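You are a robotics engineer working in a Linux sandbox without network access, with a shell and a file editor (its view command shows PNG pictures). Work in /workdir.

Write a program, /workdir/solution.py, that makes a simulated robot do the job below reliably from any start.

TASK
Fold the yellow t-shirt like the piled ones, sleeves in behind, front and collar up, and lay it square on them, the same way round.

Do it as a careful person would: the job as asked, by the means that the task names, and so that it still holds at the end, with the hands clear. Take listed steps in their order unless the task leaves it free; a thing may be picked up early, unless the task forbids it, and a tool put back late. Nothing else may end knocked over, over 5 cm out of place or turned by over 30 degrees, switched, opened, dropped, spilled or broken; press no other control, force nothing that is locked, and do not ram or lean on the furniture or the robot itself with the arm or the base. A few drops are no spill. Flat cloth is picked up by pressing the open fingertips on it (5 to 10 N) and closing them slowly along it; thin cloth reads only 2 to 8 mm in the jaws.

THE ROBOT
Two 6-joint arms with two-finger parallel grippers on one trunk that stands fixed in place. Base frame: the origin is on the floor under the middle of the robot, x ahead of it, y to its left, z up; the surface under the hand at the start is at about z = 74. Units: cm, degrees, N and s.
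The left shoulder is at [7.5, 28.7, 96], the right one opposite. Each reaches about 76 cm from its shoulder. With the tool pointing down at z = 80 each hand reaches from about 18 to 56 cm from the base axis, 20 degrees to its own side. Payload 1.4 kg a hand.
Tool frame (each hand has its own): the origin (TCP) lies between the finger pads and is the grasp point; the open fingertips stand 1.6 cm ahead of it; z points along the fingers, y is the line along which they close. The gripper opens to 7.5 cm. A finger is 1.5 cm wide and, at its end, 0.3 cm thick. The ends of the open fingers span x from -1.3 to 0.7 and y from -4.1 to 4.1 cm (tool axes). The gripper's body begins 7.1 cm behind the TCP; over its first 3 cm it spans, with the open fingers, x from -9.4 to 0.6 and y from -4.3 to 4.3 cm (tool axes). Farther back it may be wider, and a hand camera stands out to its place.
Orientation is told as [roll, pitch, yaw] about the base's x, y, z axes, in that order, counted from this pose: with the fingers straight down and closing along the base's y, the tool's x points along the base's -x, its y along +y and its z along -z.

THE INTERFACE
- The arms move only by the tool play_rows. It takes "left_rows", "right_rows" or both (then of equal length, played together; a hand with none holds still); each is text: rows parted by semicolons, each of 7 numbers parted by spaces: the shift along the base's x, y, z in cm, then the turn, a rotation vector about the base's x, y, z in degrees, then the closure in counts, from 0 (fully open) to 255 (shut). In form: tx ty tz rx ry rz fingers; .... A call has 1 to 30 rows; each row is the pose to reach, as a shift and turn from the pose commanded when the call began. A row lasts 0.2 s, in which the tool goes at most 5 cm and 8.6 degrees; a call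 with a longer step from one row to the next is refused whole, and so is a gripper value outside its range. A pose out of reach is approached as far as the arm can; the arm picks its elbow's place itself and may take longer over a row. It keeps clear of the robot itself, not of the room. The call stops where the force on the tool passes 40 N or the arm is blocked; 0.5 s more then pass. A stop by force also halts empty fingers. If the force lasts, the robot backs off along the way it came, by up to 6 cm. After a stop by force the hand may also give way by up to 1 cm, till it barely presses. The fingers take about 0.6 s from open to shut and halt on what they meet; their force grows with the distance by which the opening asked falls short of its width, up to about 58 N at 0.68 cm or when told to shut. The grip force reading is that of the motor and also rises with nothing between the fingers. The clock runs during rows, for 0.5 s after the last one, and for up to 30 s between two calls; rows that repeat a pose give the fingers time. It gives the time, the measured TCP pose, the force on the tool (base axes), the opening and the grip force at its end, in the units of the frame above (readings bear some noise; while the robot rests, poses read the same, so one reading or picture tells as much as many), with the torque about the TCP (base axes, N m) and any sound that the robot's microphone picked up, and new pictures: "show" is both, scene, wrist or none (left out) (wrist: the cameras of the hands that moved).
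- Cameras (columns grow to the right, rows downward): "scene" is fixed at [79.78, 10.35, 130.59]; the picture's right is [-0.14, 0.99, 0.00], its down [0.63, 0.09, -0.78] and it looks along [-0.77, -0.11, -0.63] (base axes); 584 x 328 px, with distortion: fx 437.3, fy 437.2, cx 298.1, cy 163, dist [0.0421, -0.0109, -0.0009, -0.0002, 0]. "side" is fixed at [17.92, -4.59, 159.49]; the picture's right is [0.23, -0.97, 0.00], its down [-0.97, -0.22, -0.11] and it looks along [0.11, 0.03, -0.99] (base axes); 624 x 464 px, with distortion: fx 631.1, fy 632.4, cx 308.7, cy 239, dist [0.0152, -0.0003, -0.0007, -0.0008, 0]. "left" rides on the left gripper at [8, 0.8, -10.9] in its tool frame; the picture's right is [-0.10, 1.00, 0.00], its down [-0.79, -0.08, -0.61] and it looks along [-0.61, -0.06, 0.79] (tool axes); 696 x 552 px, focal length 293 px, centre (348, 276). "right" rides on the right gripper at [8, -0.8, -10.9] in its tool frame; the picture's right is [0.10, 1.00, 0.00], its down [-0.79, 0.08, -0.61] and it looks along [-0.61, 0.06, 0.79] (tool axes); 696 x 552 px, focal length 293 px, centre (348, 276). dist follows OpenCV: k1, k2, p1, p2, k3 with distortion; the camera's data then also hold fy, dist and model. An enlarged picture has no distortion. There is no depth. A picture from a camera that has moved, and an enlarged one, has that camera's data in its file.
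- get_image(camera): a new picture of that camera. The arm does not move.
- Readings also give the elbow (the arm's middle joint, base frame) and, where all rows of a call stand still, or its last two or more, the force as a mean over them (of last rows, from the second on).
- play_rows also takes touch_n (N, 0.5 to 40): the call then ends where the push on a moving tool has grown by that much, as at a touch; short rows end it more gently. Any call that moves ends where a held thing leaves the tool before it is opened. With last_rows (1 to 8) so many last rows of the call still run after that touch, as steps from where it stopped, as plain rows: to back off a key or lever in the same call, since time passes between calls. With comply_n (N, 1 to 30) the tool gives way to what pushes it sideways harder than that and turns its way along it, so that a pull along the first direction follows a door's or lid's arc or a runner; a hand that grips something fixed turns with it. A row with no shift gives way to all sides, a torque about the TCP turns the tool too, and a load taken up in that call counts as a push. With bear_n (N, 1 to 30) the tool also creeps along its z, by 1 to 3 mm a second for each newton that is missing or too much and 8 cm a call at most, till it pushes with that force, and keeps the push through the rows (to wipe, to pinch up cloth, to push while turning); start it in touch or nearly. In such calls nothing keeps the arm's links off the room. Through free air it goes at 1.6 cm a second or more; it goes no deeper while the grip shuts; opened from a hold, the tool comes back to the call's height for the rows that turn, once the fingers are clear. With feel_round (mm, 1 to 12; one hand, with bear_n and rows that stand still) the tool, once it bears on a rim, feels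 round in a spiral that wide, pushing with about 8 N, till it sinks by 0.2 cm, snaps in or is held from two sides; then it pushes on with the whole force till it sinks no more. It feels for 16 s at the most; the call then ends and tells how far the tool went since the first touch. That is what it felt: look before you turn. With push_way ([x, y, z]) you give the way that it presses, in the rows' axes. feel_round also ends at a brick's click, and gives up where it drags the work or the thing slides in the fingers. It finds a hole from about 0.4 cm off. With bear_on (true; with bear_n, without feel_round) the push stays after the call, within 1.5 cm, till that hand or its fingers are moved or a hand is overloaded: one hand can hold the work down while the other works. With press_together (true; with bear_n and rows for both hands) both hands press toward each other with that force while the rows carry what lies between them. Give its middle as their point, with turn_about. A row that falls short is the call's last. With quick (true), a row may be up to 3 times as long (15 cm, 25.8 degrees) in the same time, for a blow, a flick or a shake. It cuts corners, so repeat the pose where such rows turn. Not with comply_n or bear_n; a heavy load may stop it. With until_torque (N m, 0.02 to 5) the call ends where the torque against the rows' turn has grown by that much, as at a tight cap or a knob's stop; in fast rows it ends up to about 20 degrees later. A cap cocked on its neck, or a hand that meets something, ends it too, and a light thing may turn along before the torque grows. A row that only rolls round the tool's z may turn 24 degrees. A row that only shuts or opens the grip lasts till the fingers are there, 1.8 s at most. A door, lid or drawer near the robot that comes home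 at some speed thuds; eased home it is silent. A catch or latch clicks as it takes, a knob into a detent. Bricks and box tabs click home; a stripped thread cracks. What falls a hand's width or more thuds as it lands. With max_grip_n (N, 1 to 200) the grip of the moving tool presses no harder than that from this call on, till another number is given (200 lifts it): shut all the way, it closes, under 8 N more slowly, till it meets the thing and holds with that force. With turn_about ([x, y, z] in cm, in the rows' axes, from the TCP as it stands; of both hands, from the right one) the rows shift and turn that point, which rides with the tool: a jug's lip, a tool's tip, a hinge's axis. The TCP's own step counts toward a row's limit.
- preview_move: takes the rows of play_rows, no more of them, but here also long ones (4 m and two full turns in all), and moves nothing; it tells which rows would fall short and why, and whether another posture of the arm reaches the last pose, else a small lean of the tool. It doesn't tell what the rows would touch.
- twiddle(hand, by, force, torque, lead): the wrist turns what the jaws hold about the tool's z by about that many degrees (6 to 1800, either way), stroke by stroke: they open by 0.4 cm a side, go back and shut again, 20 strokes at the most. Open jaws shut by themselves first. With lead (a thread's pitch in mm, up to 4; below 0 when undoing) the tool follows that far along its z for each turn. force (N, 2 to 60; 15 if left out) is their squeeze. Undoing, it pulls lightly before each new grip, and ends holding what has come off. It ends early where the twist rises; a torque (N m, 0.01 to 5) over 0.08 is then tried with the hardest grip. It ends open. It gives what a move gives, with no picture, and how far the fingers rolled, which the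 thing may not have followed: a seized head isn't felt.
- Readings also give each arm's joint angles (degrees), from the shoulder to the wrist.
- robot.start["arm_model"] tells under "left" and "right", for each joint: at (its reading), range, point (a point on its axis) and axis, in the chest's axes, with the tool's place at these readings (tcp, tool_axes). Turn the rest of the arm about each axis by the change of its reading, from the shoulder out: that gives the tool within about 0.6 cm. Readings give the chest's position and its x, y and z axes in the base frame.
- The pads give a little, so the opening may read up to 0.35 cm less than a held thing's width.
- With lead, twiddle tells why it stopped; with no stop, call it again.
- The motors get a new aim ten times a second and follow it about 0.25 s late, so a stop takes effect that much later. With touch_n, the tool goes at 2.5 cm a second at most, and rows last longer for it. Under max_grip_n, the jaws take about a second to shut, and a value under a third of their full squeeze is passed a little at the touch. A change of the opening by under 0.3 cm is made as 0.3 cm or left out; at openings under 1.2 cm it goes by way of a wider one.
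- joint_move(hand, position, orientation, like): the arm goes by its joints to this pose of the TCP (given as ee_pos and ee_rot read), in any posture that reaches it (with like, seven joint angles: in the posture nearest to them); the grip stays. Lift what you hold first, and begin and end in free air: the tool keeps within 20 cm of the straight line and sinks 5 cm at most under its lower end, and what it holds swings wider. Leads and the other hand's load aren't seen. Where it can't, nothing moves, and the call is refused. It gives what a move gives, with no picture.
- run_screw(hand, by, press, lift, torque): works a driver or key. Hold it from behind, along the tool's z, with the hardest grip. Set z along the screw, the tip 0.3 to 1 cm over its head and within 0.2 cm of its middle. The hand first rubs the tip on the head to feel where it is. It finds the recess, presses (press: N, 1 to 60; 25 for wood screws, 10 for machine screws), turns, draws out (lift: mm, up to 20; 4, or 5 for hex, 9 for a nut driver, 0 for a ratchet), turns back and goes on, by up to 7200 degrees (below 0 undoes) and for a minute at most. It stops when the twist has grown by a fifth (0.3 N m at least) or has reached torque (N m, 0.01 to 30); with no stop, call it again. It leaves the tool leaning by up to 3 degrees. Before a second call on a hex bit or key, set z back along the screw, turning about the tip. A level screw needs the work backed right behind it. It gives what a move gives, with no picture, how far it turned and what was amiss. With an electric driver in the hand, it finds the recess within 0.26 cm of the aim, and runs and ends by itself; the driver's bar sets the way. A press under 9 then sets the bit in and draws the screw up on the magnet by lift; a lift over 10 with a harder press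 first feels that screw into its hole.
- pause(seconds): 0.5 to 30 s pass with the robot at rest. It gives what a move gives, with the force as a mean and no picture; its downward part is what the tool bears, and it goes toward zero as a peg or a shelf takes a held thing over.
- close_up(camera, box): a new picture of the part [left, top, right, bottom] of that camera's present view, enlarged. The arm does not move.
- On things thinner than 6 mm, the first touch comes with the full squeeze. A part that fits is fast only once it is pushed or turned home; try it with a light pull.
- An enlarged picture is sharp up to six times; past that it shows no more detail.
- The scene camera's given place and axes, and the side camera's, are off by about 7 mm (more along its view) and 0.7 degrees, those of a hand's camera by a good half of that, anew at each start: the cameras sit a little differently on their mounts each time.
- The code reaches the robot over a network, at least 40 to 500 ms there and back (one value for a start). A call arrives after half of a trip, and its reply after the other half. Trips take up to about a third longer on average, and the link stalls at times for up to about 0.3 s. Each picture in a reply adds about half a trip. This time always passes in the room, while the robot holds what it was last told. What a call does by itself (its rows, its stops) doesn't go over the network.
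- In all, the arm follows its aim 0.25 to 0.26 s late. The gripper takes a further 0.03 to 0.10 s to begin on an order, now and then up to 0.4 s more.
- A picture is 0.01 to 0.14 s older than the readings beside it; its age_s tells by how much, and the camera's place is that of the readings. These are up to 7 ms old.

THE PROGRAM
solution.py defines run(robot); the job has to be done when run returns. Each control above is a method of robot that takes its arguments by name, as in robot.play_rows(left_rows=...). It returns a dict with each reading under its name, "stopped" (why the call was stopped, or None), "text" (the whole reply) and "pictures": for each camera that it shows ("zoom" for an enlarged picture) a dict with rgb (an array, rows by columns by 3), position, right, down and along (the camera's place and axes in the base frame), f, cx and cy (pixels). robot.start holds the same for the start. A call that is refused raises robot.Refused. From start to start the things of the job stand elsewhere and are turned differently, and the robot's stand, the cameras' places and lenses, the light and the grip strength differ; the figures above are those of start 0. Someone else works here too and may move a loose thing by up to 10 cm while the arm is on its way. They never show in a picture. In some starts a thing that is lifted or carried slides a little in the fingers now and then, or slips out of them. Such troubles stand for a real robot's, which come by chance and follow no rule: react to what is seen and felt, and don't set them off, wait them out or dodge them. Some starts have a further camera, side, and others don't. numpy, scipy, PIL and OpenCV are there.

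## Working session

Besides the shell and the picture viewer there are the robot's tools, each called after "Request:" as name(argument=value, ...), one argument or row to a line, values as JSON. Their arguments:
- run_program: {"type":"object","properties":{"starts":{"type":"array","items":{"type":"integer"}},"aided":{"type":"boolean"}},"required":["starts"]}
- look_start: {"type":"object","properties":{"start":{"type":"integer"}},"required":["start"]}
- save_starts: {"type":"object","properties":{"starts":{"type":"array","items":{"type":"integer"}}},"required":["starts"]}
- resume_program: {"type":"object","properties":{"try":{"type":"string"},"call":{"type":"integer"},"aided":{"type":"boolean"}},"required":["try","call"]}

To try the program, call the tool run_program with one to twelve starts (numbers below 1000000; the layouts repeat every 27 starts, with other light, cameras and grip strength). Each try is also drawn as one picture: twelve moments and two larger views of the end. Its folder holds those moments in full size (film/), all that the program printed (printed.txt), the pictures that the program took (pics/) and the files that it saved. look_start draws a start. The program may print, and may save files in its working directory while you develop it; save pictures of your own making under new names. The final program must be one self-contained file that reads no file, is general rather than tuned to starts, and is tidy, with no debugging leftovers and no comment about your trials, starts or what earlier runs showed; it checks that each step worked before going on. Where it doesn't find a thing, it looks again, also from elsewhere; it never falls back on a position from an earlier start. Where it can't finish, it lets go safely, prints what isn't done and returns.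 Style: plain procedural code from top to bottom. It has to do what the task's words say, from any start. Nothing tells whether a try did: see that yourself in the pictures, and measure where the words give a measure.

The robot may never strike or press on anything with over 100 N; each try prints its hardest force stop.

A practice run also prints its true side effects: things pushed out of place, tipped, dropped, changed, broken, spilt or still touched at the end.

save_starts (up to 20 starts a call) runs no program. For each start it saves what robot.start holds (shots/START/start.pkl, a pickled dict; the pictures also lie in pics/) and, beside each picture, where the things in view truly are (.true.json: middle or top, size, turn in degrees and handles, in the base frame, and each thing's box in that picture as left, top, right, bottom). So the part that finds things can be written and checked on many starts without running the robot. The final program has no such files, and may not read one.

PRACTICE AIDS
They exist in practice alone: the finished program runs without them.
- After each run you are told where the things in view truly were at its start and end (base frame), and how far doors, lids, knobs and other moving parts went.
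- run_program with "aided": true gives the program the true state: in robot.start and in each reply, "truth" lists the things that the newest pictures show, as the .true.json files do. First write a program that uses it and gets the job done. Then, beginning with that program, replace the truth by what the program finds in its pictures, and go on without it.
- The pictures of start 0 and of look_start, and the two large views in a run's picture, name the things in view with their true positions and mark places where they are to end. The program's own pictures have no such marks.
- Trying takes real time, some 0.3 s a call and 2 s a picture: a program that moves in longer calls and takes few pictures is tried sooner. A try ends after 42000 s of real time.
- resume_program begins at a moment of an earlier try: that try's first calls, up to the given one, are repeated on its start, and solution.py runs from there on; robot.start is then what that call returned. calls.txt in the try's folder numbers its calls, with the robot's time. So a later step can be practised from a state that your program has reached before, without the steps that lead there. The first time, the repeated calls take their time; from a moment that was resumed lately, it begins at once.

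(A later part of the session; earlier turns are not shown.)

Request:
run_program(
  starts=[1020,1095,1100,1099,1093,1088,1096,1084,1090,1086,1091,1104],
  aided=true,
)

```text
start 1020: the program ran to its end; ended at 233 s after 113 calls; force stops 0; side effects: none; picture: runs/031_start1020/film.png
truly, at the start (base frame, cm): yellow t-shirt middle [42.0, -1.2, 74.2], its own corners (two of the hem, then the upper outer ends) [[18.6, 9.0, 74.2], [25.3, -20.4, 74.2], [56.9, -21.4, 74.3], [46.7, 23.5, 74.3]], the middle of its top edge [59.5, 2.8, 74.2], 100% lying open; folded blue t-shirt middle [40.1, -42.6, 77.0], turned -119.0 degrees; folded red t-shirt middle [40.3, -42.3, 75.0], turned -121.0 degrees; washing basket middle [51.8, 39.8, 77.5], turned -90.0 degrees
truly, at the end (base frame, cm): yellow t-shirt middle [39.8, -42.7, 79.8], its own corners (two of the hem, then the upper outer ends) [[46.3, -46.1, 78.7], [44.8, -47.3, 78.5], [43.6, -44.5, 79.4], [45.0, -47.3, 79.6]], the middle of its top edge [48.2, -48.4, 78.2], 27% lying open; folded blue t-shirt middle [40.5, -43.5, 77.0], turned -120.0 degrees; folded red t-shirt middle [40.5, -43.4, 75.0], turned -123.0 degrees; washing basket middle [51.8, 39.8, 77.5], turned -90.0 degrees
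The folded t-shirt measures 19.8 by 18.2 cm; its edges are up to 1.1 cm off the pile's.

start 1095: the program ran to its end; ended at 207 s after 112 calls; force stops 0; side effects: none; picture: runs/031_start1095/film.png
truly, at the start (base frame, cm): yellow t-shirt middle [41.5, -5.9, 74.2], its own corners (two of the hem, then the upper outer ends) [[20.9, 9.1, 74.2], [21.0, -21.0, 74.2], [51.6, -28.9, 74.3], [51.5, 17.1, 74.3]], the middle of its top edge [59.5, -5.8, 74.2], 100% lying open; folded blue t-shirt middle [42.1, -49.3, 77.0], turned -68.0 degrees; folded red t-shirt middle [42.3, -48.3, 75.0], turned -71.0 degrees; washing basket middle [51.8, 34.8, 77.5], turned -90.0 degrees
truly, at the end (base frame, cm): yellow t-shirt middle [41.6, -49.6, 79.7], its own corners (two of the hem, then the upper outer ends) [[46.0, -43.1, 78.8], [50.8, -49.2, 78.7], [44.1, -46.6, 79.5], [46.1, -53.6, 80.7]], the middle of its top edge [50.9, -47.1, 78.2], 25% lying open; folded blue t-shirt middle [41.8, -49.5, 77.0], turned -71.0 degrees; folded red t-shirt middle [42.4, -49.1, 75.0], turned -75.0 degrees; washing basket middle [51.8, 34.8, 77.5], turned -90.0 degrees
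The folded t-shirt measures 19.5 by 17.2 cm; its edges are up to 1.1 cm off the pile's.

start 1100: the program ran to its end; ended at 196 s after 104 calls; force stops 0; side effects: none; picture: runs/031_start1100/film.png
truly, at the start (base frame, cm): yellow t-shirt middle [42.3, 14.3, 74.2], its own corners (two of the hem, then the upper outer ends) [[20.1, 26.8, 74.2], [23.7, -3.1, 74.2], [55.0, -7.4, 74.3], [49.6, 38.3, 74.3]], the middle of its top edge [60.2, 16.4, 74.2], 100% lying open; folded blue t-shirt middle [33.5, -26.7, 77.0], turned -121.0 degrees; folded red t-shirt middle [33.6, -26.2, 75.0], turned -124.0 degrees; washing basket middle [51.8, 54.8, 77.5], turned -90.0 degrees
truly, at the end (base frame, cm): yellow t-shirt middle [34.0, -25.7, 79.8], its own corners (two of the hem, then the upper outer ends) [[42.3, -27.9, 78.9], [38.4, -30.2, 78.4], [37.1, -27.5, 79.2], [36.2, -31.8, 80.5]], the middle of its top edge [42.3, -31.1, 78.2], 27% lying open; folded blue t-shirt middle [34.9, -26.7, 77.0], turned -121.0 degrees; folded red t-shirt middle [35.0, -26.2, 75.0], turned -124.0 degrees
The folded t-shirt measures 19.6 by 18.5 cm; its edges are up to 1.7 cm off the pile's.

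start 1099: the program ran to its end; ended at 186 s after 104 calls; force stops 0; side effects: none; picture: runs/031_start1099/film.png
truly, at the start (base frame, cm): yellow t-shirt middle [41.2, 10.0, 74.2], its own corners (two of the hem, then the upper outer ends) [[18.0, 20.5, 74.2], [24.2, -8.9, 74.2], [55.8, -10.4, 74.3], [46.3, 34.6, 74.3]], the middle of its top edge [58.8, 13.7, 74.2], 100% lying open; folded blue t-shirt middle [32.9, -33.1, 77.0], turned -52.0 degrees; folded red t-shirt middle [32.8, -32.9, 75.0], turned -55.0 degrees; washing basket middle [46.8, 49.8, 77.5], turned -90.0 degrees
truly, at the end (base frame, cm): yellow t-shirt middle [35.1, -34.2, 79.5], its own corners (two of the hem, then the upper outer ends) [[39.9, -29.6, 78.6], [41.3, -32.1, 79.5], [38.7, -31.7, 79.9], [41.8, -34.6, 80.6]], the middle of its top edge [43.1, -28.0, 78.2], 27% lying open; folded blue t-shirt middle [34.7, -33.2, 77.0], turned -52.0 degrees; folded red t-shirt middle [34.5, -33.0, 75.0], turned -55.0 degrees; washing basket middle [46.8, 49.8, 77.5], turned -90.0 degrees
The folded t-shirt measures 19.7 by 17.4 cm; its edges are up to 1.6 cm off the pile's.

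start 1093: the program ran to its end; ended at 189 s after 105 calls; force stops 0; side effects: none; picture: runs/031_start1093/film.png
truly, at the start (base frame, cm): yellow t-shirt middle [41.1, 5.0, 74.2], its own corners (two of the hem, then the upper outer ends) [[20.5, 20.0, 74.2], [20.7, -10.1, 74.2], [51.3, -17.9, 74.3], [51.0, 28.1, 74.3]], the middle of its top edge [59.1, 5.1, 74.2], 100% lying open; folded blue t-shirt middle [25.2, -32.8, 77.0], turned -84.0 degrees; folded red t-shirt middle [25.8, -32.0, 75.0], turned -87.0 degrees; washing basket middle [46.8, 49.8, 77.5], turned -90.0 degrees
truly, at the end (base frame, cm): yellow t-shirt middle [29.0, -33.0, 79.5], its own corners (two of the hem, then the upper outer ends) [[34.5, -29.3, 78.7], [36.3, -36.2, 79.0], [33.4, -33.2, 79.0], [33.9, -37.0, 80.6]], the middle of its top edge [39.0, -32.1, 76.9], 27% lying open; folded blue t-shirt middle [28.6, -32.7, 77.0], turned -84.0 degrees; folded red t-shirt middle [29.0, -32.0, 75.0], turned -87.0 degrees; washing basket middle [46.8, 49.8, 77.5], turned -90.0 degrees
The folded t-shirt measures 19.3 by 18.4 cm; its edges are up to 1.4 cm off the pile's.

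start 1088: the program ran to its end; ended at 253 s after 124 calls; force stops 0; side effects: none; picture: runs/031_start1088/film.png
truly, at the start (base frame, cm): yellow t-shirt middle [41.8, -1.7, 74.2], its own corners (two of the hem, then the upper outer ends) [[23.0, 15.4, 74.2], [19.8, -14.6, 74.2], [49.4, -25.7, 74.3], [54.2, 20.1, 74.3]], the middle of its top edge [59.7, -3.6, 74.2], 100% lying open; folded blue t-shirt middle [38.2, -43.9, 77.0], turned -56.0 degrees; folded red t-shirt middle [38.2, -43.4, 75.0], turned -59.0 degrees
truly, at the end (base frame, cm): yellow t-shirt middle [39.1, -44.3, 79.7], its own corners (two of the hem, then the upper outer ends) [[43.6, -40.3, 79.4], [47.1, -42.2, 78.5], [42.2, -41.3, 79.2], [45.6, -44.2, 80.8]], the middle of its top edge [47.4, -39.7, 78.5], 27% lying open; folded blue t-shirt middle [38.7, -44.1, 77.0], turned -56.0 degrees; folded red t-shirt middle [38.9, -44.0, 75.0], turned -59.0 degrees; washing basket middle [51.8, 39.8, 77.5], turned -90.0 degrees
The folded t-shirt measures 19.2 by 17.2 cm; its edges are up to 1.2 cm off the pile's.

start 1096: the program ran to its end; ended at 189 s after 105 calls; force stops 0; side effects: none; picture: runs/031_start1096/film.png
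truly, at the start (base frame, cm): yellow t-shirt middle [40.1, 10.1, 74.2], its own corners (two of the hem, then the upper outer ends) [[18.9, 24.2, 74.2], [20.3, -5.8, 74.2], [51.2, -12.4, 74.3], [49.1, 33.6, 74.3]], the middle of its top edge [58.1, 11.0, 74.2], 100% lying open; folded blue t-shirt middle [27.8, -30.3, 77.0], turned -69.0 degrees; folded red t-shirt middle [28.0, -29.2, 75.0], turned -71.0 degrees; washing basket middle [46.8, 49.8, 77.5], turned -90.0 degrees
truly, at the end (base frame, cm): yellow t-shirt middle [31.0, -30.4, 79.8], its own corners (two of the hem, then the upper outer ends) [[34.1, -28.4, 78.4], [35.6, -29.4, 78.8], [34.0, -27.8, 78.6], [38.6, -32.8, 79.7]], the middle of its top edge [41.2, -26.8, 77.7], 27% lying open; folded blue t-shirt middle [31.3, -30.3, 77.0], turned -69.0 degrees; folded red t-shirt middle [31.6, -29.3, 75.0], turned -71.0 degrees; washing basket middle [46.8, 49.8, 77.5], turned -90.0 degrees
The folded t-shirt measures 20.1 by 17.3 cm; its edges are up to 1.5 cm off the pile's.

start 1084: the program ran to its end; ended at 163 s after 92 calls; force stops 0; side effects: none; picture: runs/031_start1084/film.png
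truly, at the start (base frame, cm): yellow t-shirt middle [46.0, 11.1, 74.2], its own corners (two of the hem, then the upper outer ends) [[23.5, 23.0, 74.2], [27.9, -6.8, 74.2], [59.3, -10.2, 74.3], [52.6, 35.3, 74.3]], the middle of its top edge [63.8, 13.7, 74.2], 100% lying open; folded blue t-shirt middle [42.8, -34.1, 77.0], turned -79.0 degrees; folded red t-shirt middle [43.2, -33.1, 75.0], turned -82.0 degrees
truly, at the end (base frame, cm): yellow t-shirt middle [41.3, -33.3, 79.6], its own corners (two of the hem, then the upper outer ends) [[47.9, -30.9, 79.7], [48.9, -34.4, 79.9], [45.8, -33.1, 79.1], [47.0, -33.8, 81.2]], the middle of its top edge [50.7, -30.5, 78.2], 28% lying open; folded blue t-shirt middle [42.8, -34.1, 77.0], turned -79.0 degrees; folded red t-shirt middle [43.2, -33.1, 75.0], turned -82.0 degrees
The folded t-shirt measures 19.5 by 18.2 cm; its edges are up to 1.7 cm off the pile's.

start 1090: the program ran to its end; ended at 241 s after 136 calls; force stops 2, the hardest at 40 N; side effects: none; picture: runs/031_start1090/film.png
truly, at the start (base frame, cm): yellow t-shirt middle [53.3, 0.3, 74.2], its own corners (two of the hem, then the upper outer ends) [[32.7, 15.2, 74.2], [32.9, -14.9, 74.2], [63.5, -22.6, 74.3], [63.2, 23.4, 74.3]], the middle of its top edge [71.3, 0.4, 74.2], 100% lying open; folded blue t-shirt middle [36.1, -40.7, 77.0], turned -90.0 degrees; folded red t-shirt middle [36.6, -40.2, 75.0], turned -93.0 degrees; washing basket middle [56.8, 44.8, 77.5], turned -90.0 degrees
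truly, at the end (base frame, cm): yellow t-shirt middle [35.8, -41.2, 79.4], its own corners (two of the hem, then the upper outer ends) [[41.7, -42.7, 79.3], [42.3, -49.3, 78.8], [40.1, -41.7, 80.1], [44.4, -38.6, 78.5]], the middle of its top edge [44.9, -44.7, 78.2], 30% lying open; folded blue t-shirt middle [35.6, -41.5, 77.0], turned -97.0 degrees; folded red t-shirt middle [36.5, -40.2, 75.0], turned -95.0 degrees; washing basket middle [56.8, 44.8, 77.5], turned -90.0 degrees
The folded t-shirt measures 20.1 by 22.3 cm; its edges are up to 2.8 cm off the pile's.
Not done: the t-shirt doesn't lie square on the pile.

start 1086: the program ran to its end; ended at 203 s after 112 calls; force stops 0; side effects: none; picture: runs/031_start1086/film.png
truly, at the start (base frame, cm): yellow t-shirt middle [38.2, 2.5, 74.2], its own corners (two of the hem, then the upper outer ends) [[18.4, 18.5, 74.2], [17.0, -11.6, 74.2], [47.1, -21.0, 74.3], [49.4, 25.0, 74.3]], the middle of its top edge [56.2, 1.6, 74.2], 100% lying open; folded blue t-shirt middle [39.5, -39.1, 77.0], turned -89.0 degrees; folded red t-shirt middle [40.2, -38.6, 75.0], turned -92.0 degrees; washing basket middle [51.8, 44.8, 77.5], turned -90.0 degrees
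truly, at the end (base frame, cm): yellow t-shirt middle [38.7, -38.8, 79.5], its own corners (two of the hem, then the upper outer ends) [[44.9, -33.2, 78.5], [45.3, -39.5, 78.6], [43.2, -38.3, 79.3], [44.0, -45.0, 80.1]], the middle of its top edge [49.5, -39.4, 78.2], 28% lying open; folded blue t-shirt middle [39.7, -39.2, 77.0], turned -92.0 degrees; folded red t-shirt middle [40.2, -39.0, 75.0], turned -95.0 degrees; washing basket middle [51.8, 44.8, 77.5], turned -90.0 degrees
The folded t-shirt measures 20.6 by 18.2 cm; its edges are up to 1.7 cm off the pile's.

start 1091: the program ran to its end; ended at 231 s after 113 calls; force stops 0; side effects: none; picture: runs/031_start1091/film.png
truly, at the start (base frame, cm): yellow t-shirt middle [41.3, -1.8, 74.2], its own corners (two of the hem, then the upper outer ends) [[19.3, 11.0, 74.2], [22.5, -18.9, 74.2], [53.7, -23.6, 74.3], [48.9, 22.2, 74.3]], the middle of its top edge [59.2, 0.2, 74.2], 100% lying open; folded blue t-shirt middle [32.7, -44.8, 77.0], turned -96.0 degrees; folded red t-shirt middle [33.2, -44.4, 75.0], turned -98.0 degrees
truly, at the end (base frame, cm): yellow t-shirt middle [32.3, -44.3, 79.7], its own corners (two of the hem, then the upper outer ends) [[39.0, -43.1, 79.4], [39.9, -48.5, 78.6], [36.7, -44.0, 79.6], [36.4, -49.0, 80.5]], the middle of its top edge [40.8, -45.0, 78.3], 25% lying open; folded blue t-shirt middle [32.9, -44.7, 77.0], turned -99.0 degrees; folded red t-shirt middle [33.3, -44.6, 75.0], turned -102.0 degrees; washing basket middle [51.8, 39.8, 77.5], turned -90.0 degrees
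The folded t-shirt measures 19.3 by 17.4 cm; its edges are up to 0.6 cm off the pile's.

start 1104: the program ran to its end; ended at 161 s after 93 calls; force stops 0; side effects: none; picture: runs/031_start1104/film.png
truly, at the start (base frame, cm): yellow t-shirt middle [42.7, 4.4, 74.2], its own corners (two of the hem, then the upper outer ends) [[20.2, 16.3, 74.2], [24.6, -13.5, 74.2], [56.0, -16.9, 74.3], [49.3, 28.6, 74.3]], the middle of its top edge [60.5, 7.0, 74.2], 100% lying open; folded blue t-shirt middle [35.1, -40.5, 77.0], turned -75.0 degrees; folded red t-shirt middle [35.5, -39.5, 75.0], turned -78.0 degrees; washing basket middle [51.8, 44.8, 77.5], turned -90.0 degrees
truly, at the end (base frame, cm): yellow t-shirt middle [34.6, -40.4, 79.7], its own corners (two of the hem, then the upper outer ends) [[40.4, -38.6, 78.8], [41.5, -41.4, 78.5], [36.8, -39.2, 79.1], [41.7, -41.0, 79.9]], the middle of its top edge [44.5, -38.6, 78.2], 27% lying open; folded blue t-shirt middle [35.1, -40.5, 77.0], turned -75.0 degrees; folded red t-shirt middle [35.5, -39.5, 75.0], turned -78.0 degrees; washing basket middle [51.8, 44.8, 77.5], turned -90.0 degrees
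The folded t-shirt measures 19.5 by 18.2 cm; its edges are up to 1.2 cm off the pile's.
```

```bash
cd /workdir; wc -l final.py; cat final.py | sed -n 1,420p
```

```text
1099 final.py
"""Folds the yellow t-shirt and lays it on the pile.

Each side is pinched along its fold line, lifted and laid down under the body. The strip is then lifted by its
middle, so that it hangs in half, and is laid on the pile collar first. A pile that the left hand can't reach over is
slid nearer for that, and slid back afterwards.

Lengths are in cm and angles in degrees. A frame is (x, y, heading); places in it are (along, across).
A pose is (fingertip place, tool axes, opening).
"""
import cv2
import numpy as np
from scipy import ndimage
from scipy.optimize import least_squares
from scipy.spatial.transform import Rotation

HANDS = ("left", "right")
SIDE = {"left": 1, "right": -1}
X, Y, Z = np.eye(3)

# The robot.
DOWN = np.diag([-1.0, 1.0, -1.0])
TIP = np.array([0.0, 0.0, 1.6])
OPEN = 7.5
SHOULDER = {hand: np.array([6.0, 30.0 * SIDE[hand], 96.0]) for hand in HANDS}
PLATFORM = np.array([[-20, -42, 60], [17.6, 42, 85]])
HAND_BALLS = np.array([[-6.5, 2.5, -10], [-6.5, -2.5, -10], [-2, 2.5, -10], [-2, -2.5, -10], [4, 0, -11],
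                       [8.3, 0, -11.5], [0, 0, -4]])
BALL_RADII = np.array([4, 4, 5, 4.5, 4.5, 4.5, 5.5, 4.5, 4, 3.5, 3.5, 3.5, 3.5, 1.5, 2.7, 2.5])
# Usual size of an arm's errors: six joints, shifts in tool and base axes, the camera's turn and shift.
ERROR_SPREAD = np.array([0.5, 1, 1, 2, 2, 3] + [0.5] * 3 + [0.6] * 3 + [0.4] * 3 + [0.35] * 3)
FIRM = 1e3
DRAW_LAG = 1.6

# The things: heights, and clockwise outlines about the middle of the flat shirt's hem and of a piled shirt.
TABLE = 74.0
CLOTH = TABLE + 0.25
PILE_RIM = TABLE + 3.3
PILE_TOP = TABLE + 4.0
HALF_SHIRT = np.array([(0, 15.1), (23.3, 15.1), (22, 18.9), (30, 23.8), (30.8, 23.1), (35.3, 14.5), (38.9, 6.8),
                       (40.1, 5.1), (39.1, 3)])
SHIRT = np.vstack([HALF_SHIRT, (38.7, 0), HALF_SHIRT[::-1] * [1, -1]])
PILE = np.array([(-9.8, 0), (-9.2, 6.3), (-7.8, 7.7), (-2.1, 7.6), (5.9, 8.2), (7.3, 6.7), (7.9, 5), (8.9, 4.1),
                 (8.2, -0.4), (8.9, -4.8), (7.9, -5.9), (7.3, -7.5), (6.4, -8.6), (-8.2, -8.4), (-9.1, -7.5)])
PILE_MISS = 0.7
PILE_SIDE = 9.0
PILE_RADIUS = 6.1
PUSH_ROLL = 25.0
UNFOLDED = 30.0
DARK = 40
LOOKOUTS = ((30, 0), (44, 0), (34, -20), (34, 20))

# The side folds: by side, how far from the middle the first and the second hand pinch, how far they lift inward and
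# up, and the least and most by which the shirt is drawn along as it is laid down.
FOLD_LINE = {-1: (8.1, 8.8), 1: (9.0, 9.25)}
FOLD_LIFT = {-1: (14.3, 15.9), 1: (17.0, 14.3)}
FOLD_DRAG = {-1: (6, 13), 1: (2.5, 2.5)}
SIDE_GRIPS = (2.8, 34.0)
SIDE_GAP = 4.0

# The half fold: where it is pinched, how it is held, and where it is laid on the pile.
HALF_LINE = 18.9
HALF_SKEW = -2.0
HALF_GRIP = 5.0
HALF_MARGIN = 2.8
HALF_GAP = 7.2
HANG = 17.6
TUCK = 28.0
STRETCH = 0.7
HOLD_SLACK = (0.8, 0.3)
LAID_GRIP = -7.4

# How far the hands can work, and how far the pile may be left from its place.
EASY_REACH = 71.0
FULL_REACH = 73.0
NEAREST_GRIP = 23.0
FARTHEST_GRIP = 62.5
MOST_DRAWN = 3.7

state = {}


class Trouble(Exception):
    pass


def must(done, trouble):
    if not done:
        raise Trouble(trouble)


# ---------------------------------------------------------------- geometry

def rotation(vector):
    return Rotation.from_rotvec(vector, degrees=True).as_matrix()


def turn_between(axes, other):
    return Rotation.from_matrix(other @ axes.T).as_rotvec(degrees=True)


def angle_between(axes, other):
    return np.linalg.norm(turn_between(axes, other))


def unit(vector):
    return vector / np.sqrt(vector @ vector)


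def cross(a, b):
    return np.array([a[1] * b[2] - a[2] * b[1], a[2] * b[0] - a[0] * b[2], a[0] * b[1] - a[1] * b[0]])


def tool_axes(yaw=0.0, roll=0.0, pitch=0.0):
    """Axes of a tool whose pinched ridge heads along yaw, rolled about the ridge and pitched along it."""
    return Rotation.from_euler("ZXY", [yaw, roll, pitch], degrees=True).as_matrix() @ DOWN


def to_local(frame, points):
    return (points[..., :2] - frame[:2]) @ rotation(frame[2] * Z)[:2, :2]


def to_base(frame, along, across, z=TABLE):
    return np.array([frame[0], frame[1], z]) + rotation(frame[2] * Z) @ [along, across, 0]


def outside_by(points, polygon):
    """Signed distance of points from a polygon."""
    sides = np.roll(polygon, -1, 0) - polygon
    rel = points[:, None] - polygon
    share = np.clip((rel * sides).sum(2) / (sides ** 2).sum(1), 0, 1)
    distance = np.linalg.norm(rel - share[..., None] * sides, axis=2).min(1)
    spans = (rel[..., 1] > 0) != (rel[..., 1] > sides[:, 1])
    right = (sides[:, 0] * rel[..., 1] - sides[:, 1] * rel[..., 0]) * sides[:, 1] > 0
    return np.where((spans & right).sum(1) % 2, -distance, distance)


# ---------------------------------------------------------------- arm model

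def linkage(hand, position, axes):
    """Joint points, joint axes and the room to the joints' stops (about degrees) at a TCP pose."""
    base = SHOULDER[hand]
    wrist = position - 16.7 * axes[:, 2] - 4.32 * axes[:, 0]
    out = unit((wrist - base) * [1, 1, 0])
    normal = cross(Z, out)
    link = unit(axes[:, 2] - normal * (axes[:, 2] @ normal))
    swing = cross(normal, link)
    shoulder, knuckle = base + 2 * out, wrist - 7.37 * link
    span = np.linalg.norm(knuckle - shoulder)
    rise = np.arctan2((knuckle - shoulder) @ Z, (knuckle - shoulder) @ out)
    rise += np.arccos(np.clip((span ** 2 + 26.4 ** 2 - 25.22 ** 2) / (2 * span * 26.4), -1, 1))
    elbow = shoulder + 26.4 * (np.cos(rise) * out + np.sin(rise) * Z)
    fore = knuckle - elbow
    bend = np.degrees(np.arctan2(cross(fore, link) @ normal, fore @ link)) - 13.76
    lean = np.degrees(np.arcsin(axes[:, 2] @ normal))
    roll = np.degrees(np.arctan2(axes[:, 0] @ cross(axes[:, 2], swing), axes[:, 0] @ swing))
    room = np.array([79 - abs(bend), 88 - abs(lean), 118 - abs(roll), 6 * (51.6 - span)])
    return (np.array([base, shoulder, elbow, knuckle, wrist, wrist]),
            np.array([Z, normal, normal, normal, swing, axes[:, 2]]), room)


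def error_terms(hand, position, axes):
    """How the errors of an arm shift and turn its tool at a read pose."""
    points, joint_axes, _ = linkage(hand, position, axes)
    return np.c_[np.radians(cross(joint_axes.T, (position - points).T)), axes, np.eye(3)], joint_axes.T


def pose_error(terms, errors):
    return terms[0] @ errors[:12], rotation(terms[1] @ errors[:6])


def read_pose(reply, hand):
    turned = Rotation.from_euler("xyz", reply[hand + "_ee_rot"], degrees=True)
    return np.array(reply[hand + "_ee_pos"], float), turned.as_matrix() @ DOWN


def tip_pose(hand, position, axes):
    """True fingertip place and tool axes for a read TCP pose."""
    shift, twist = pose_error(error_terms(hand, position, axes), state["errors"][hand])
    return position + shift + twist @ axes @ TIP, twist @ axes


def tcp_pose(hand, tip, axes):
    """TCP pose to command so that the fingertips truly come to a place."""
    position, read = tip - axes @ TIP, axes
    for _ in range(2):
        shift, twist = pose_error(error_terms(hand, position, read), state["errors"][hand])
        position, read = tip - axes @ TIP - shift, twist.T @ axes
    return position, read


def joint_room(hand, tip, axes):
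    return linkage(hand, *tcp_pose(hand, tip, axes))[2]


def balls(hand, tip, axes):
    """Centres of the balls that enclose an arm with its hand and camera."""
    position = tip - axes @ TIP
    (_, shoulder, elbow, knuckle, wrist, _), joint_axes, _ = linkage(hand, position, axes)
    return np.vstack([shoulder + np.outer([1 / 3, 2 / 3, 1], elbow - shoulder),
                      elbow + np.outer([0.25, 0.5, 0.75, 1], knuckle - elbow),
                      wrist, wrist - 6.5 * joint_axes[4], position + HAND_BALLS @ axes.T])


def arm_clearance(left, right):
    return (np.linalg.norm(left[:, None] - right, axis=2) - BALL_RADII[:, None] - BALL_RADII).min(1)


def room_clearance(centres):
    """Clearance of an arm's outer balls from the table and from the robot's own platform."""
    beside = np.maximum(np.maximum(PLATFORM[0] - centres, centres - PLATFORM[1]), 0)
    inside = np.where(beside.any(1), 0, PLATFORM[1, 0] - centres[:, 0])
    return (np.minimum(np.linalg.norm(beside, axis=1) - inside, centres[:, 2] - TABLE) - BALL_RADII)[3:]


def pile_clearance(centres, pile):
    """Clearance of an arm's outer balls from the pile."""
    beside = np.c_[outside_by(to_local(pile, centres), PILE), centres[:, 2] - PILE_TOP]
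    return (np.linalg.norm(np.maximum(beside, 0), axis=1) - BALL_RADII)[3:]


def postures(wishes, firmness, slack=np.zeros((3, 2)), pile=None):
    """Tip places and tool angles near the wished ones that the arms reach, clear of each other, the room and a pile.

    wishes: hand -> (tip, [yaw, roll, pitch]); firmness: hand -> cost of a degree off each angle;
    slack: as columns, two shifts that all tips may readily make together. Also gives the remaining strain.
    """
    def unpack(guess):
        return {hand: (tip + slack @ guess[:2], angles + offsets / np.array(firmness[hand]))
                for (hand, (tip, angles)), offsets in zip(wishes.items(), guess[2:].reshape(-1, 3))}

    def strains(guess):
        parts, centres = [], []
        for hand, (tip, angles) in unpack(guess).items():
            axes = tool_axes(*angles)
            centres.append(balls(hand, tip, axes))
            parts += [6 - joint_room(hand, tip, axes), 4 * (1.2 - room_clearance(centres[-1]))]
            if pile is not None:
                parts.append(4 * (2.4 - pile_clearance(centres[-1], pile)))
        if len(centres) == 2:
            parts.append(1.5 * (4.6 - arm_clearance(*centres)))
        return np.r_[guess, np.logaddexp(0, np.concatenate(parts) - 1)]

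    fit = least_squares(strains, np.zeros(2 + 3 * len(wishes)), max_nfev=40, ftol=1e-3)
    return unpack(fit.x), np.sqrt(2 * fit.cost)


def posed(plan, gap):
    return {hand: (tip, tool_axes(*angles), gap) for hand, (tip, angles) in plan.items()}


def shifted(pose, shift, gap=None):
    return pose[0] + shift, pose[1], pose[2] if gap is None else gap


# ---------------------------------------------------------------- motion

def aimed_pose(hand):
    """The pose that a hand was last sent to."""
    return (*tip_pose(hand, *state["aim"][hand]), state["gap"][hand])


def reached_tip(hand):
    return tip_pose(hand, *read_pose(state["reply"], hand))[0]


def thickness(hand):
    return state["reply"][hand + "_finger_gap"]


def send(paths, **options):
    """Plays one row for each pose of the hands' paths; tells whether all rows ran."""
    rows, ends = {}, {}
    for hand, poses in paths.items():
        origin, origin_axes = state["aim"][hand]
        lines = []
        for tip, axes, gap in poses:
            position, read = ends[hand] = tcp_pose(hand, tip, axes)
            step = np.r_[position - origin, turn_between(origin_axes, read)]
            lines.append(" ".join(f"{value:.3f}" for value in step) + f" {round(255 * (1 - gap / OPEN))}")
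        rows[hand + "_rows"] = ";".join(lines)
    state["reply"] = reply = state["robot"].play_rows(**rows, **options)
    state["gap"].update({hand: poses[-1][2] for hand, poses in paths.items()})
    state["stopped"] = bool(reply["stopped"])
    whole = not state["stopped"] and "out of reach" not in reply["text"]
    if not whole:
        settle(0.5)
        ends = {hand: read_pose(state["reply"], hand) for hand in paths}
    state["aim"].update(ends)
    return whole


def settle(seconds=1.5):
    """Lets the arms' swing die away, which their readings don't show."""
    state["reply"] = state["robot"].pause(seconds=seconds)


def within_reach(hand, tip, axes):
    """The tool axes, turned as little as it takes for the arm to reach a place."""
    def lacks(twist):
        return np.r_[0.05 * twist, np.maximum(3.5 - joint_room(hand, tip, rotation(twist) @ axes), 0)]

    if not lacks(np.zeros(3)).any():
        return axes
    return rotation(least_squares(lacks, np.zeros(3), x_scale=5, max_nfev=15, ftol=1e-3).x) @ axes


def between(a, b, share):
    return a[0] + share * (b[0] - a[0]), rotation(share * turn_between(a[1], b[1])) @ a[1], a[2] + share * (b[2] - a[2])


def spans(routes, length, angle):
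    """For each leg of the routes, how many steps of a length or angle the busier hand needs."""
    return np.max([[max(np.linalg.norm(b[0] - a[0]) / length, angle_between(a[1], b[1]) / angle, 0.003)
                    for a, b in zip(poses, poses[1:])] for poses in routes.values()], 0)


def detailed(routes):
    """Routes from where the hands are, in short steps that the arms can reach."""
    routes = {hand: [aimed_pose(hand)] + poses for hand, poses in routes.items()}
    counts = spans(routes, 5, 15).astype(int) + 1
    for hand, poses in routes.items():
        steps = [between(a, b, share) for a, b, count in zip(poses, poses[1:], counts)
                 for share in np.arange(1, count + 1) / count]
        routes[hand] = poses[:1] + [(tip, within_reach(hand, tip, axes), gap) for tip, axes, gap in steps]
    return routes


def eased(routes, speed):
    """Paths, a pose for each row, that take the hands along their routes in step, gently at both ends."""
    routes = detailed(routes)
    marks = np.r_[0, np.cumsum(spans(routes, speed, 7.5))]
    count = int(np.ceil(marks[-1] + 1.8))
    pace = np.minimum(np.minimum(np.arange(count) + 1, count - np.arange(count)) / 2.7, 1)
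    places = np.interp(np.cumsum(pace) / pace.sum() * marks[-1], marks, np.arange(len(marks)))
    legs = np.minimum(places.astype(int), len(marks) - 2)
    return {hand: [between(poses[leg], poses[leg + 1], place - leg) for leg, place in zip(legs, places)]
            for hand, poses in routes.items()}


def move(routes, speed=4.2, attempts=3):
    """Moves the hands through their poses at a speed in cm a row; tells whether they got to the end."""
    paths = eased(routes, speed)
    count = len(next(iter(paths.values())))
    most = 30 if min(state["gap"].values()) > 0 else 8
    for rows in np.array_split(np.arange(count), -(-count // most)):
        if send({hand: poses[rows[0]:rows[-1] + 1] for hand, poses in paths.items()}):
            continue
        off = np.sum([[np.linalg.norm(tip - reached_tip(hand)) + angle_between(axes, aimed_pose(hand)[1]) / 8
                       for tip, axes, _ in poses] for hand, poses in paths.items()], 0)
        if off[-1] < 2:
            return True
        rest = min(rows[off[rows].argmin()] + 3, count - 1)
        return (attempts > 1 and not state["stopped"]
                and move({hand: poses[rest:] for hand, poses in paths.items()}, speed, attempts - 1))
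    return True


def least_clearance(routes):
    routes = detailed(routes)
    count = max(map(len, routes.values()))
    left, right = ([balls(hand, *pose[:2]) for pose in routes.get(hand, [aimed_pose(hand)] * count)] for hand in HANDS)
    return min(arm_clearance(*pair).min() for pair in zip(left, right))


def travel(goals):
    """Takes empty hands to their poses, by way of their own sides where they would come close."""
    options = []
    for outward in (0, 10, 20):
        routes = {hand: [shifted(pose, outward * SIDE[hand] * Y * np.clip((22 - SIDE[hand] * pose[0][1]) / 20, 0, 1))
                         for pose in (aimed_pose(hand), goal)] + [goal] for hand, goal in goals.items()}
        options.append((least_clearance(routes) - 0.03 * outward, routes))
        if options[-1][0] > 4:
            break
    return move(max(options, key=lambda option: option[0])[1])


def park_left():
    travel({"left": (np.array([34, 18, 97.0]), tool_axes(-60), OPEN)})


def side_by_side(x, y, spread, z, yaw=0.0):
    """Mirrored poses of the two open hands."""
    return {hand: (np.array([x, y + SIDE[hand] * spread, z]), tool_axes(SIDE[hand] * yaw), OPEN) for hand in HANDS}


# ---------------------------------------------------------------- pictures

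def camera(view, errors):
    """True place and axes (right, down, along) of the camera of a view."""
    picture = view["picture"]
    shift, twist = pose_error(view["terms"], errors)
    arm = picture["position"] - view["position"] + view["axes"] @ errors[15:18]
    return (view["position"] + shift + twist @ arm,
            twist @ rotation(view["axes"] @ errors[12:15]) @ np.c_[picture["right"], picture["down"], picture["along"]])


def on_plane(view, pixels, z, errors=None):
    picture = view["picture"]
    place, axes = camera(view, state["errors"][view["hand"]] if errors is None else errors)
    rays = np.c_[(pixels - [picture["cx"], picture["cy"]]) / picture["f"], np.ones(len(pixels))] @ axes.T
    return place + rays * ((z - place[2]) / np.minimum(rays[:, 2], -0.05))[:, None]


def colours(rgb):
    """Log red/green and green/blue ratios against the grey of the picture, and brightness."""
    smooth = cv2.GaussianBlur(rgb.astype(np.float32), (0, 0), 0.8) + 4
    logs = np.log(smooth)
    red, yellow, light = logs[..., 0] - logs[..., 1], logs[..., 1] - logs[..., 2], smooth.max(2)
    grey = (abs(red - 0.08) < 0.25) & (abs(yellow - 0.08) < 0.28) & (light > 70)
    if grey.sum() < 500:
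        return red - 0.08, yellow - 0.1, light
    return red - np.median(red[grey]), yellow - np.median(yellow[grey]), light


def blobs(view, mask, keep):
    """The parts of a mask that lie on the table and pass a test."""
    labels, count = ndimage.label(cv2.morphologyEx(mask.astype(np.uint8), cv2.MORPH_OPEN, np.ones((3, 3), np.uint8)))
    found = np.zeros(mask.shape, bool)
    for number in np.flatnonzero(np.bincount(labels.ravel(), minlength=count + 1)[1:] > 60) + 1:
        blob = labels == number
```

```bash
cd /workdir; ls runs/031_start1090; grep -n "STOP\|located\|held\|laidmiss" runs/031_start1090/trace.txt | cut -c1-300; cat runs/031_start1090/printed.txt | tail -30
```

```text
calls.txt
film
film.png
log.pkl
pics
printed.txt
solution.py
state.pkl
trace.txt
45:located [22.83 -0.77 -0.35] [-30.0, 30.0] 0.22
59:held right 0.33 37.5
77:held left 0.36 36.7
102:located [23.27 -6.81  0.03] [-7.93, 30.0] 0.34 other 6.6
107:#49 [hover2] pause n=0 t=82.9 real=855 STOP=stopped (left hand): the force on the tool passed its limit at 40 N (the readings are from after the stop); the commanded pose is now the measured one
112:#52 [pinch2] play_rows n=4 t=86.3 real=967 STOP=stopped in row 4 (left hand): the force on the tool passed its limit at 40 N (the readings are from after the stop); the commanded pose is now the mea
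119:held left 0.3 37.5
135:held right 0.3 37.5
160:located [25.56 -4.48 -3.78] [-6.84, 8.28] 0.94 other 5.8
216:held left 0.63 36.8
217:held right 0.59 38.6
253:laidmiss 0.43 True
278:laidmiss -0.16 True
The folded t-shirt measures 20.1 by 22.3 cm; its edges are up to 2.8 cm off the pile's.
Not done: the t-shirt doesn't lie square on the pile.
```

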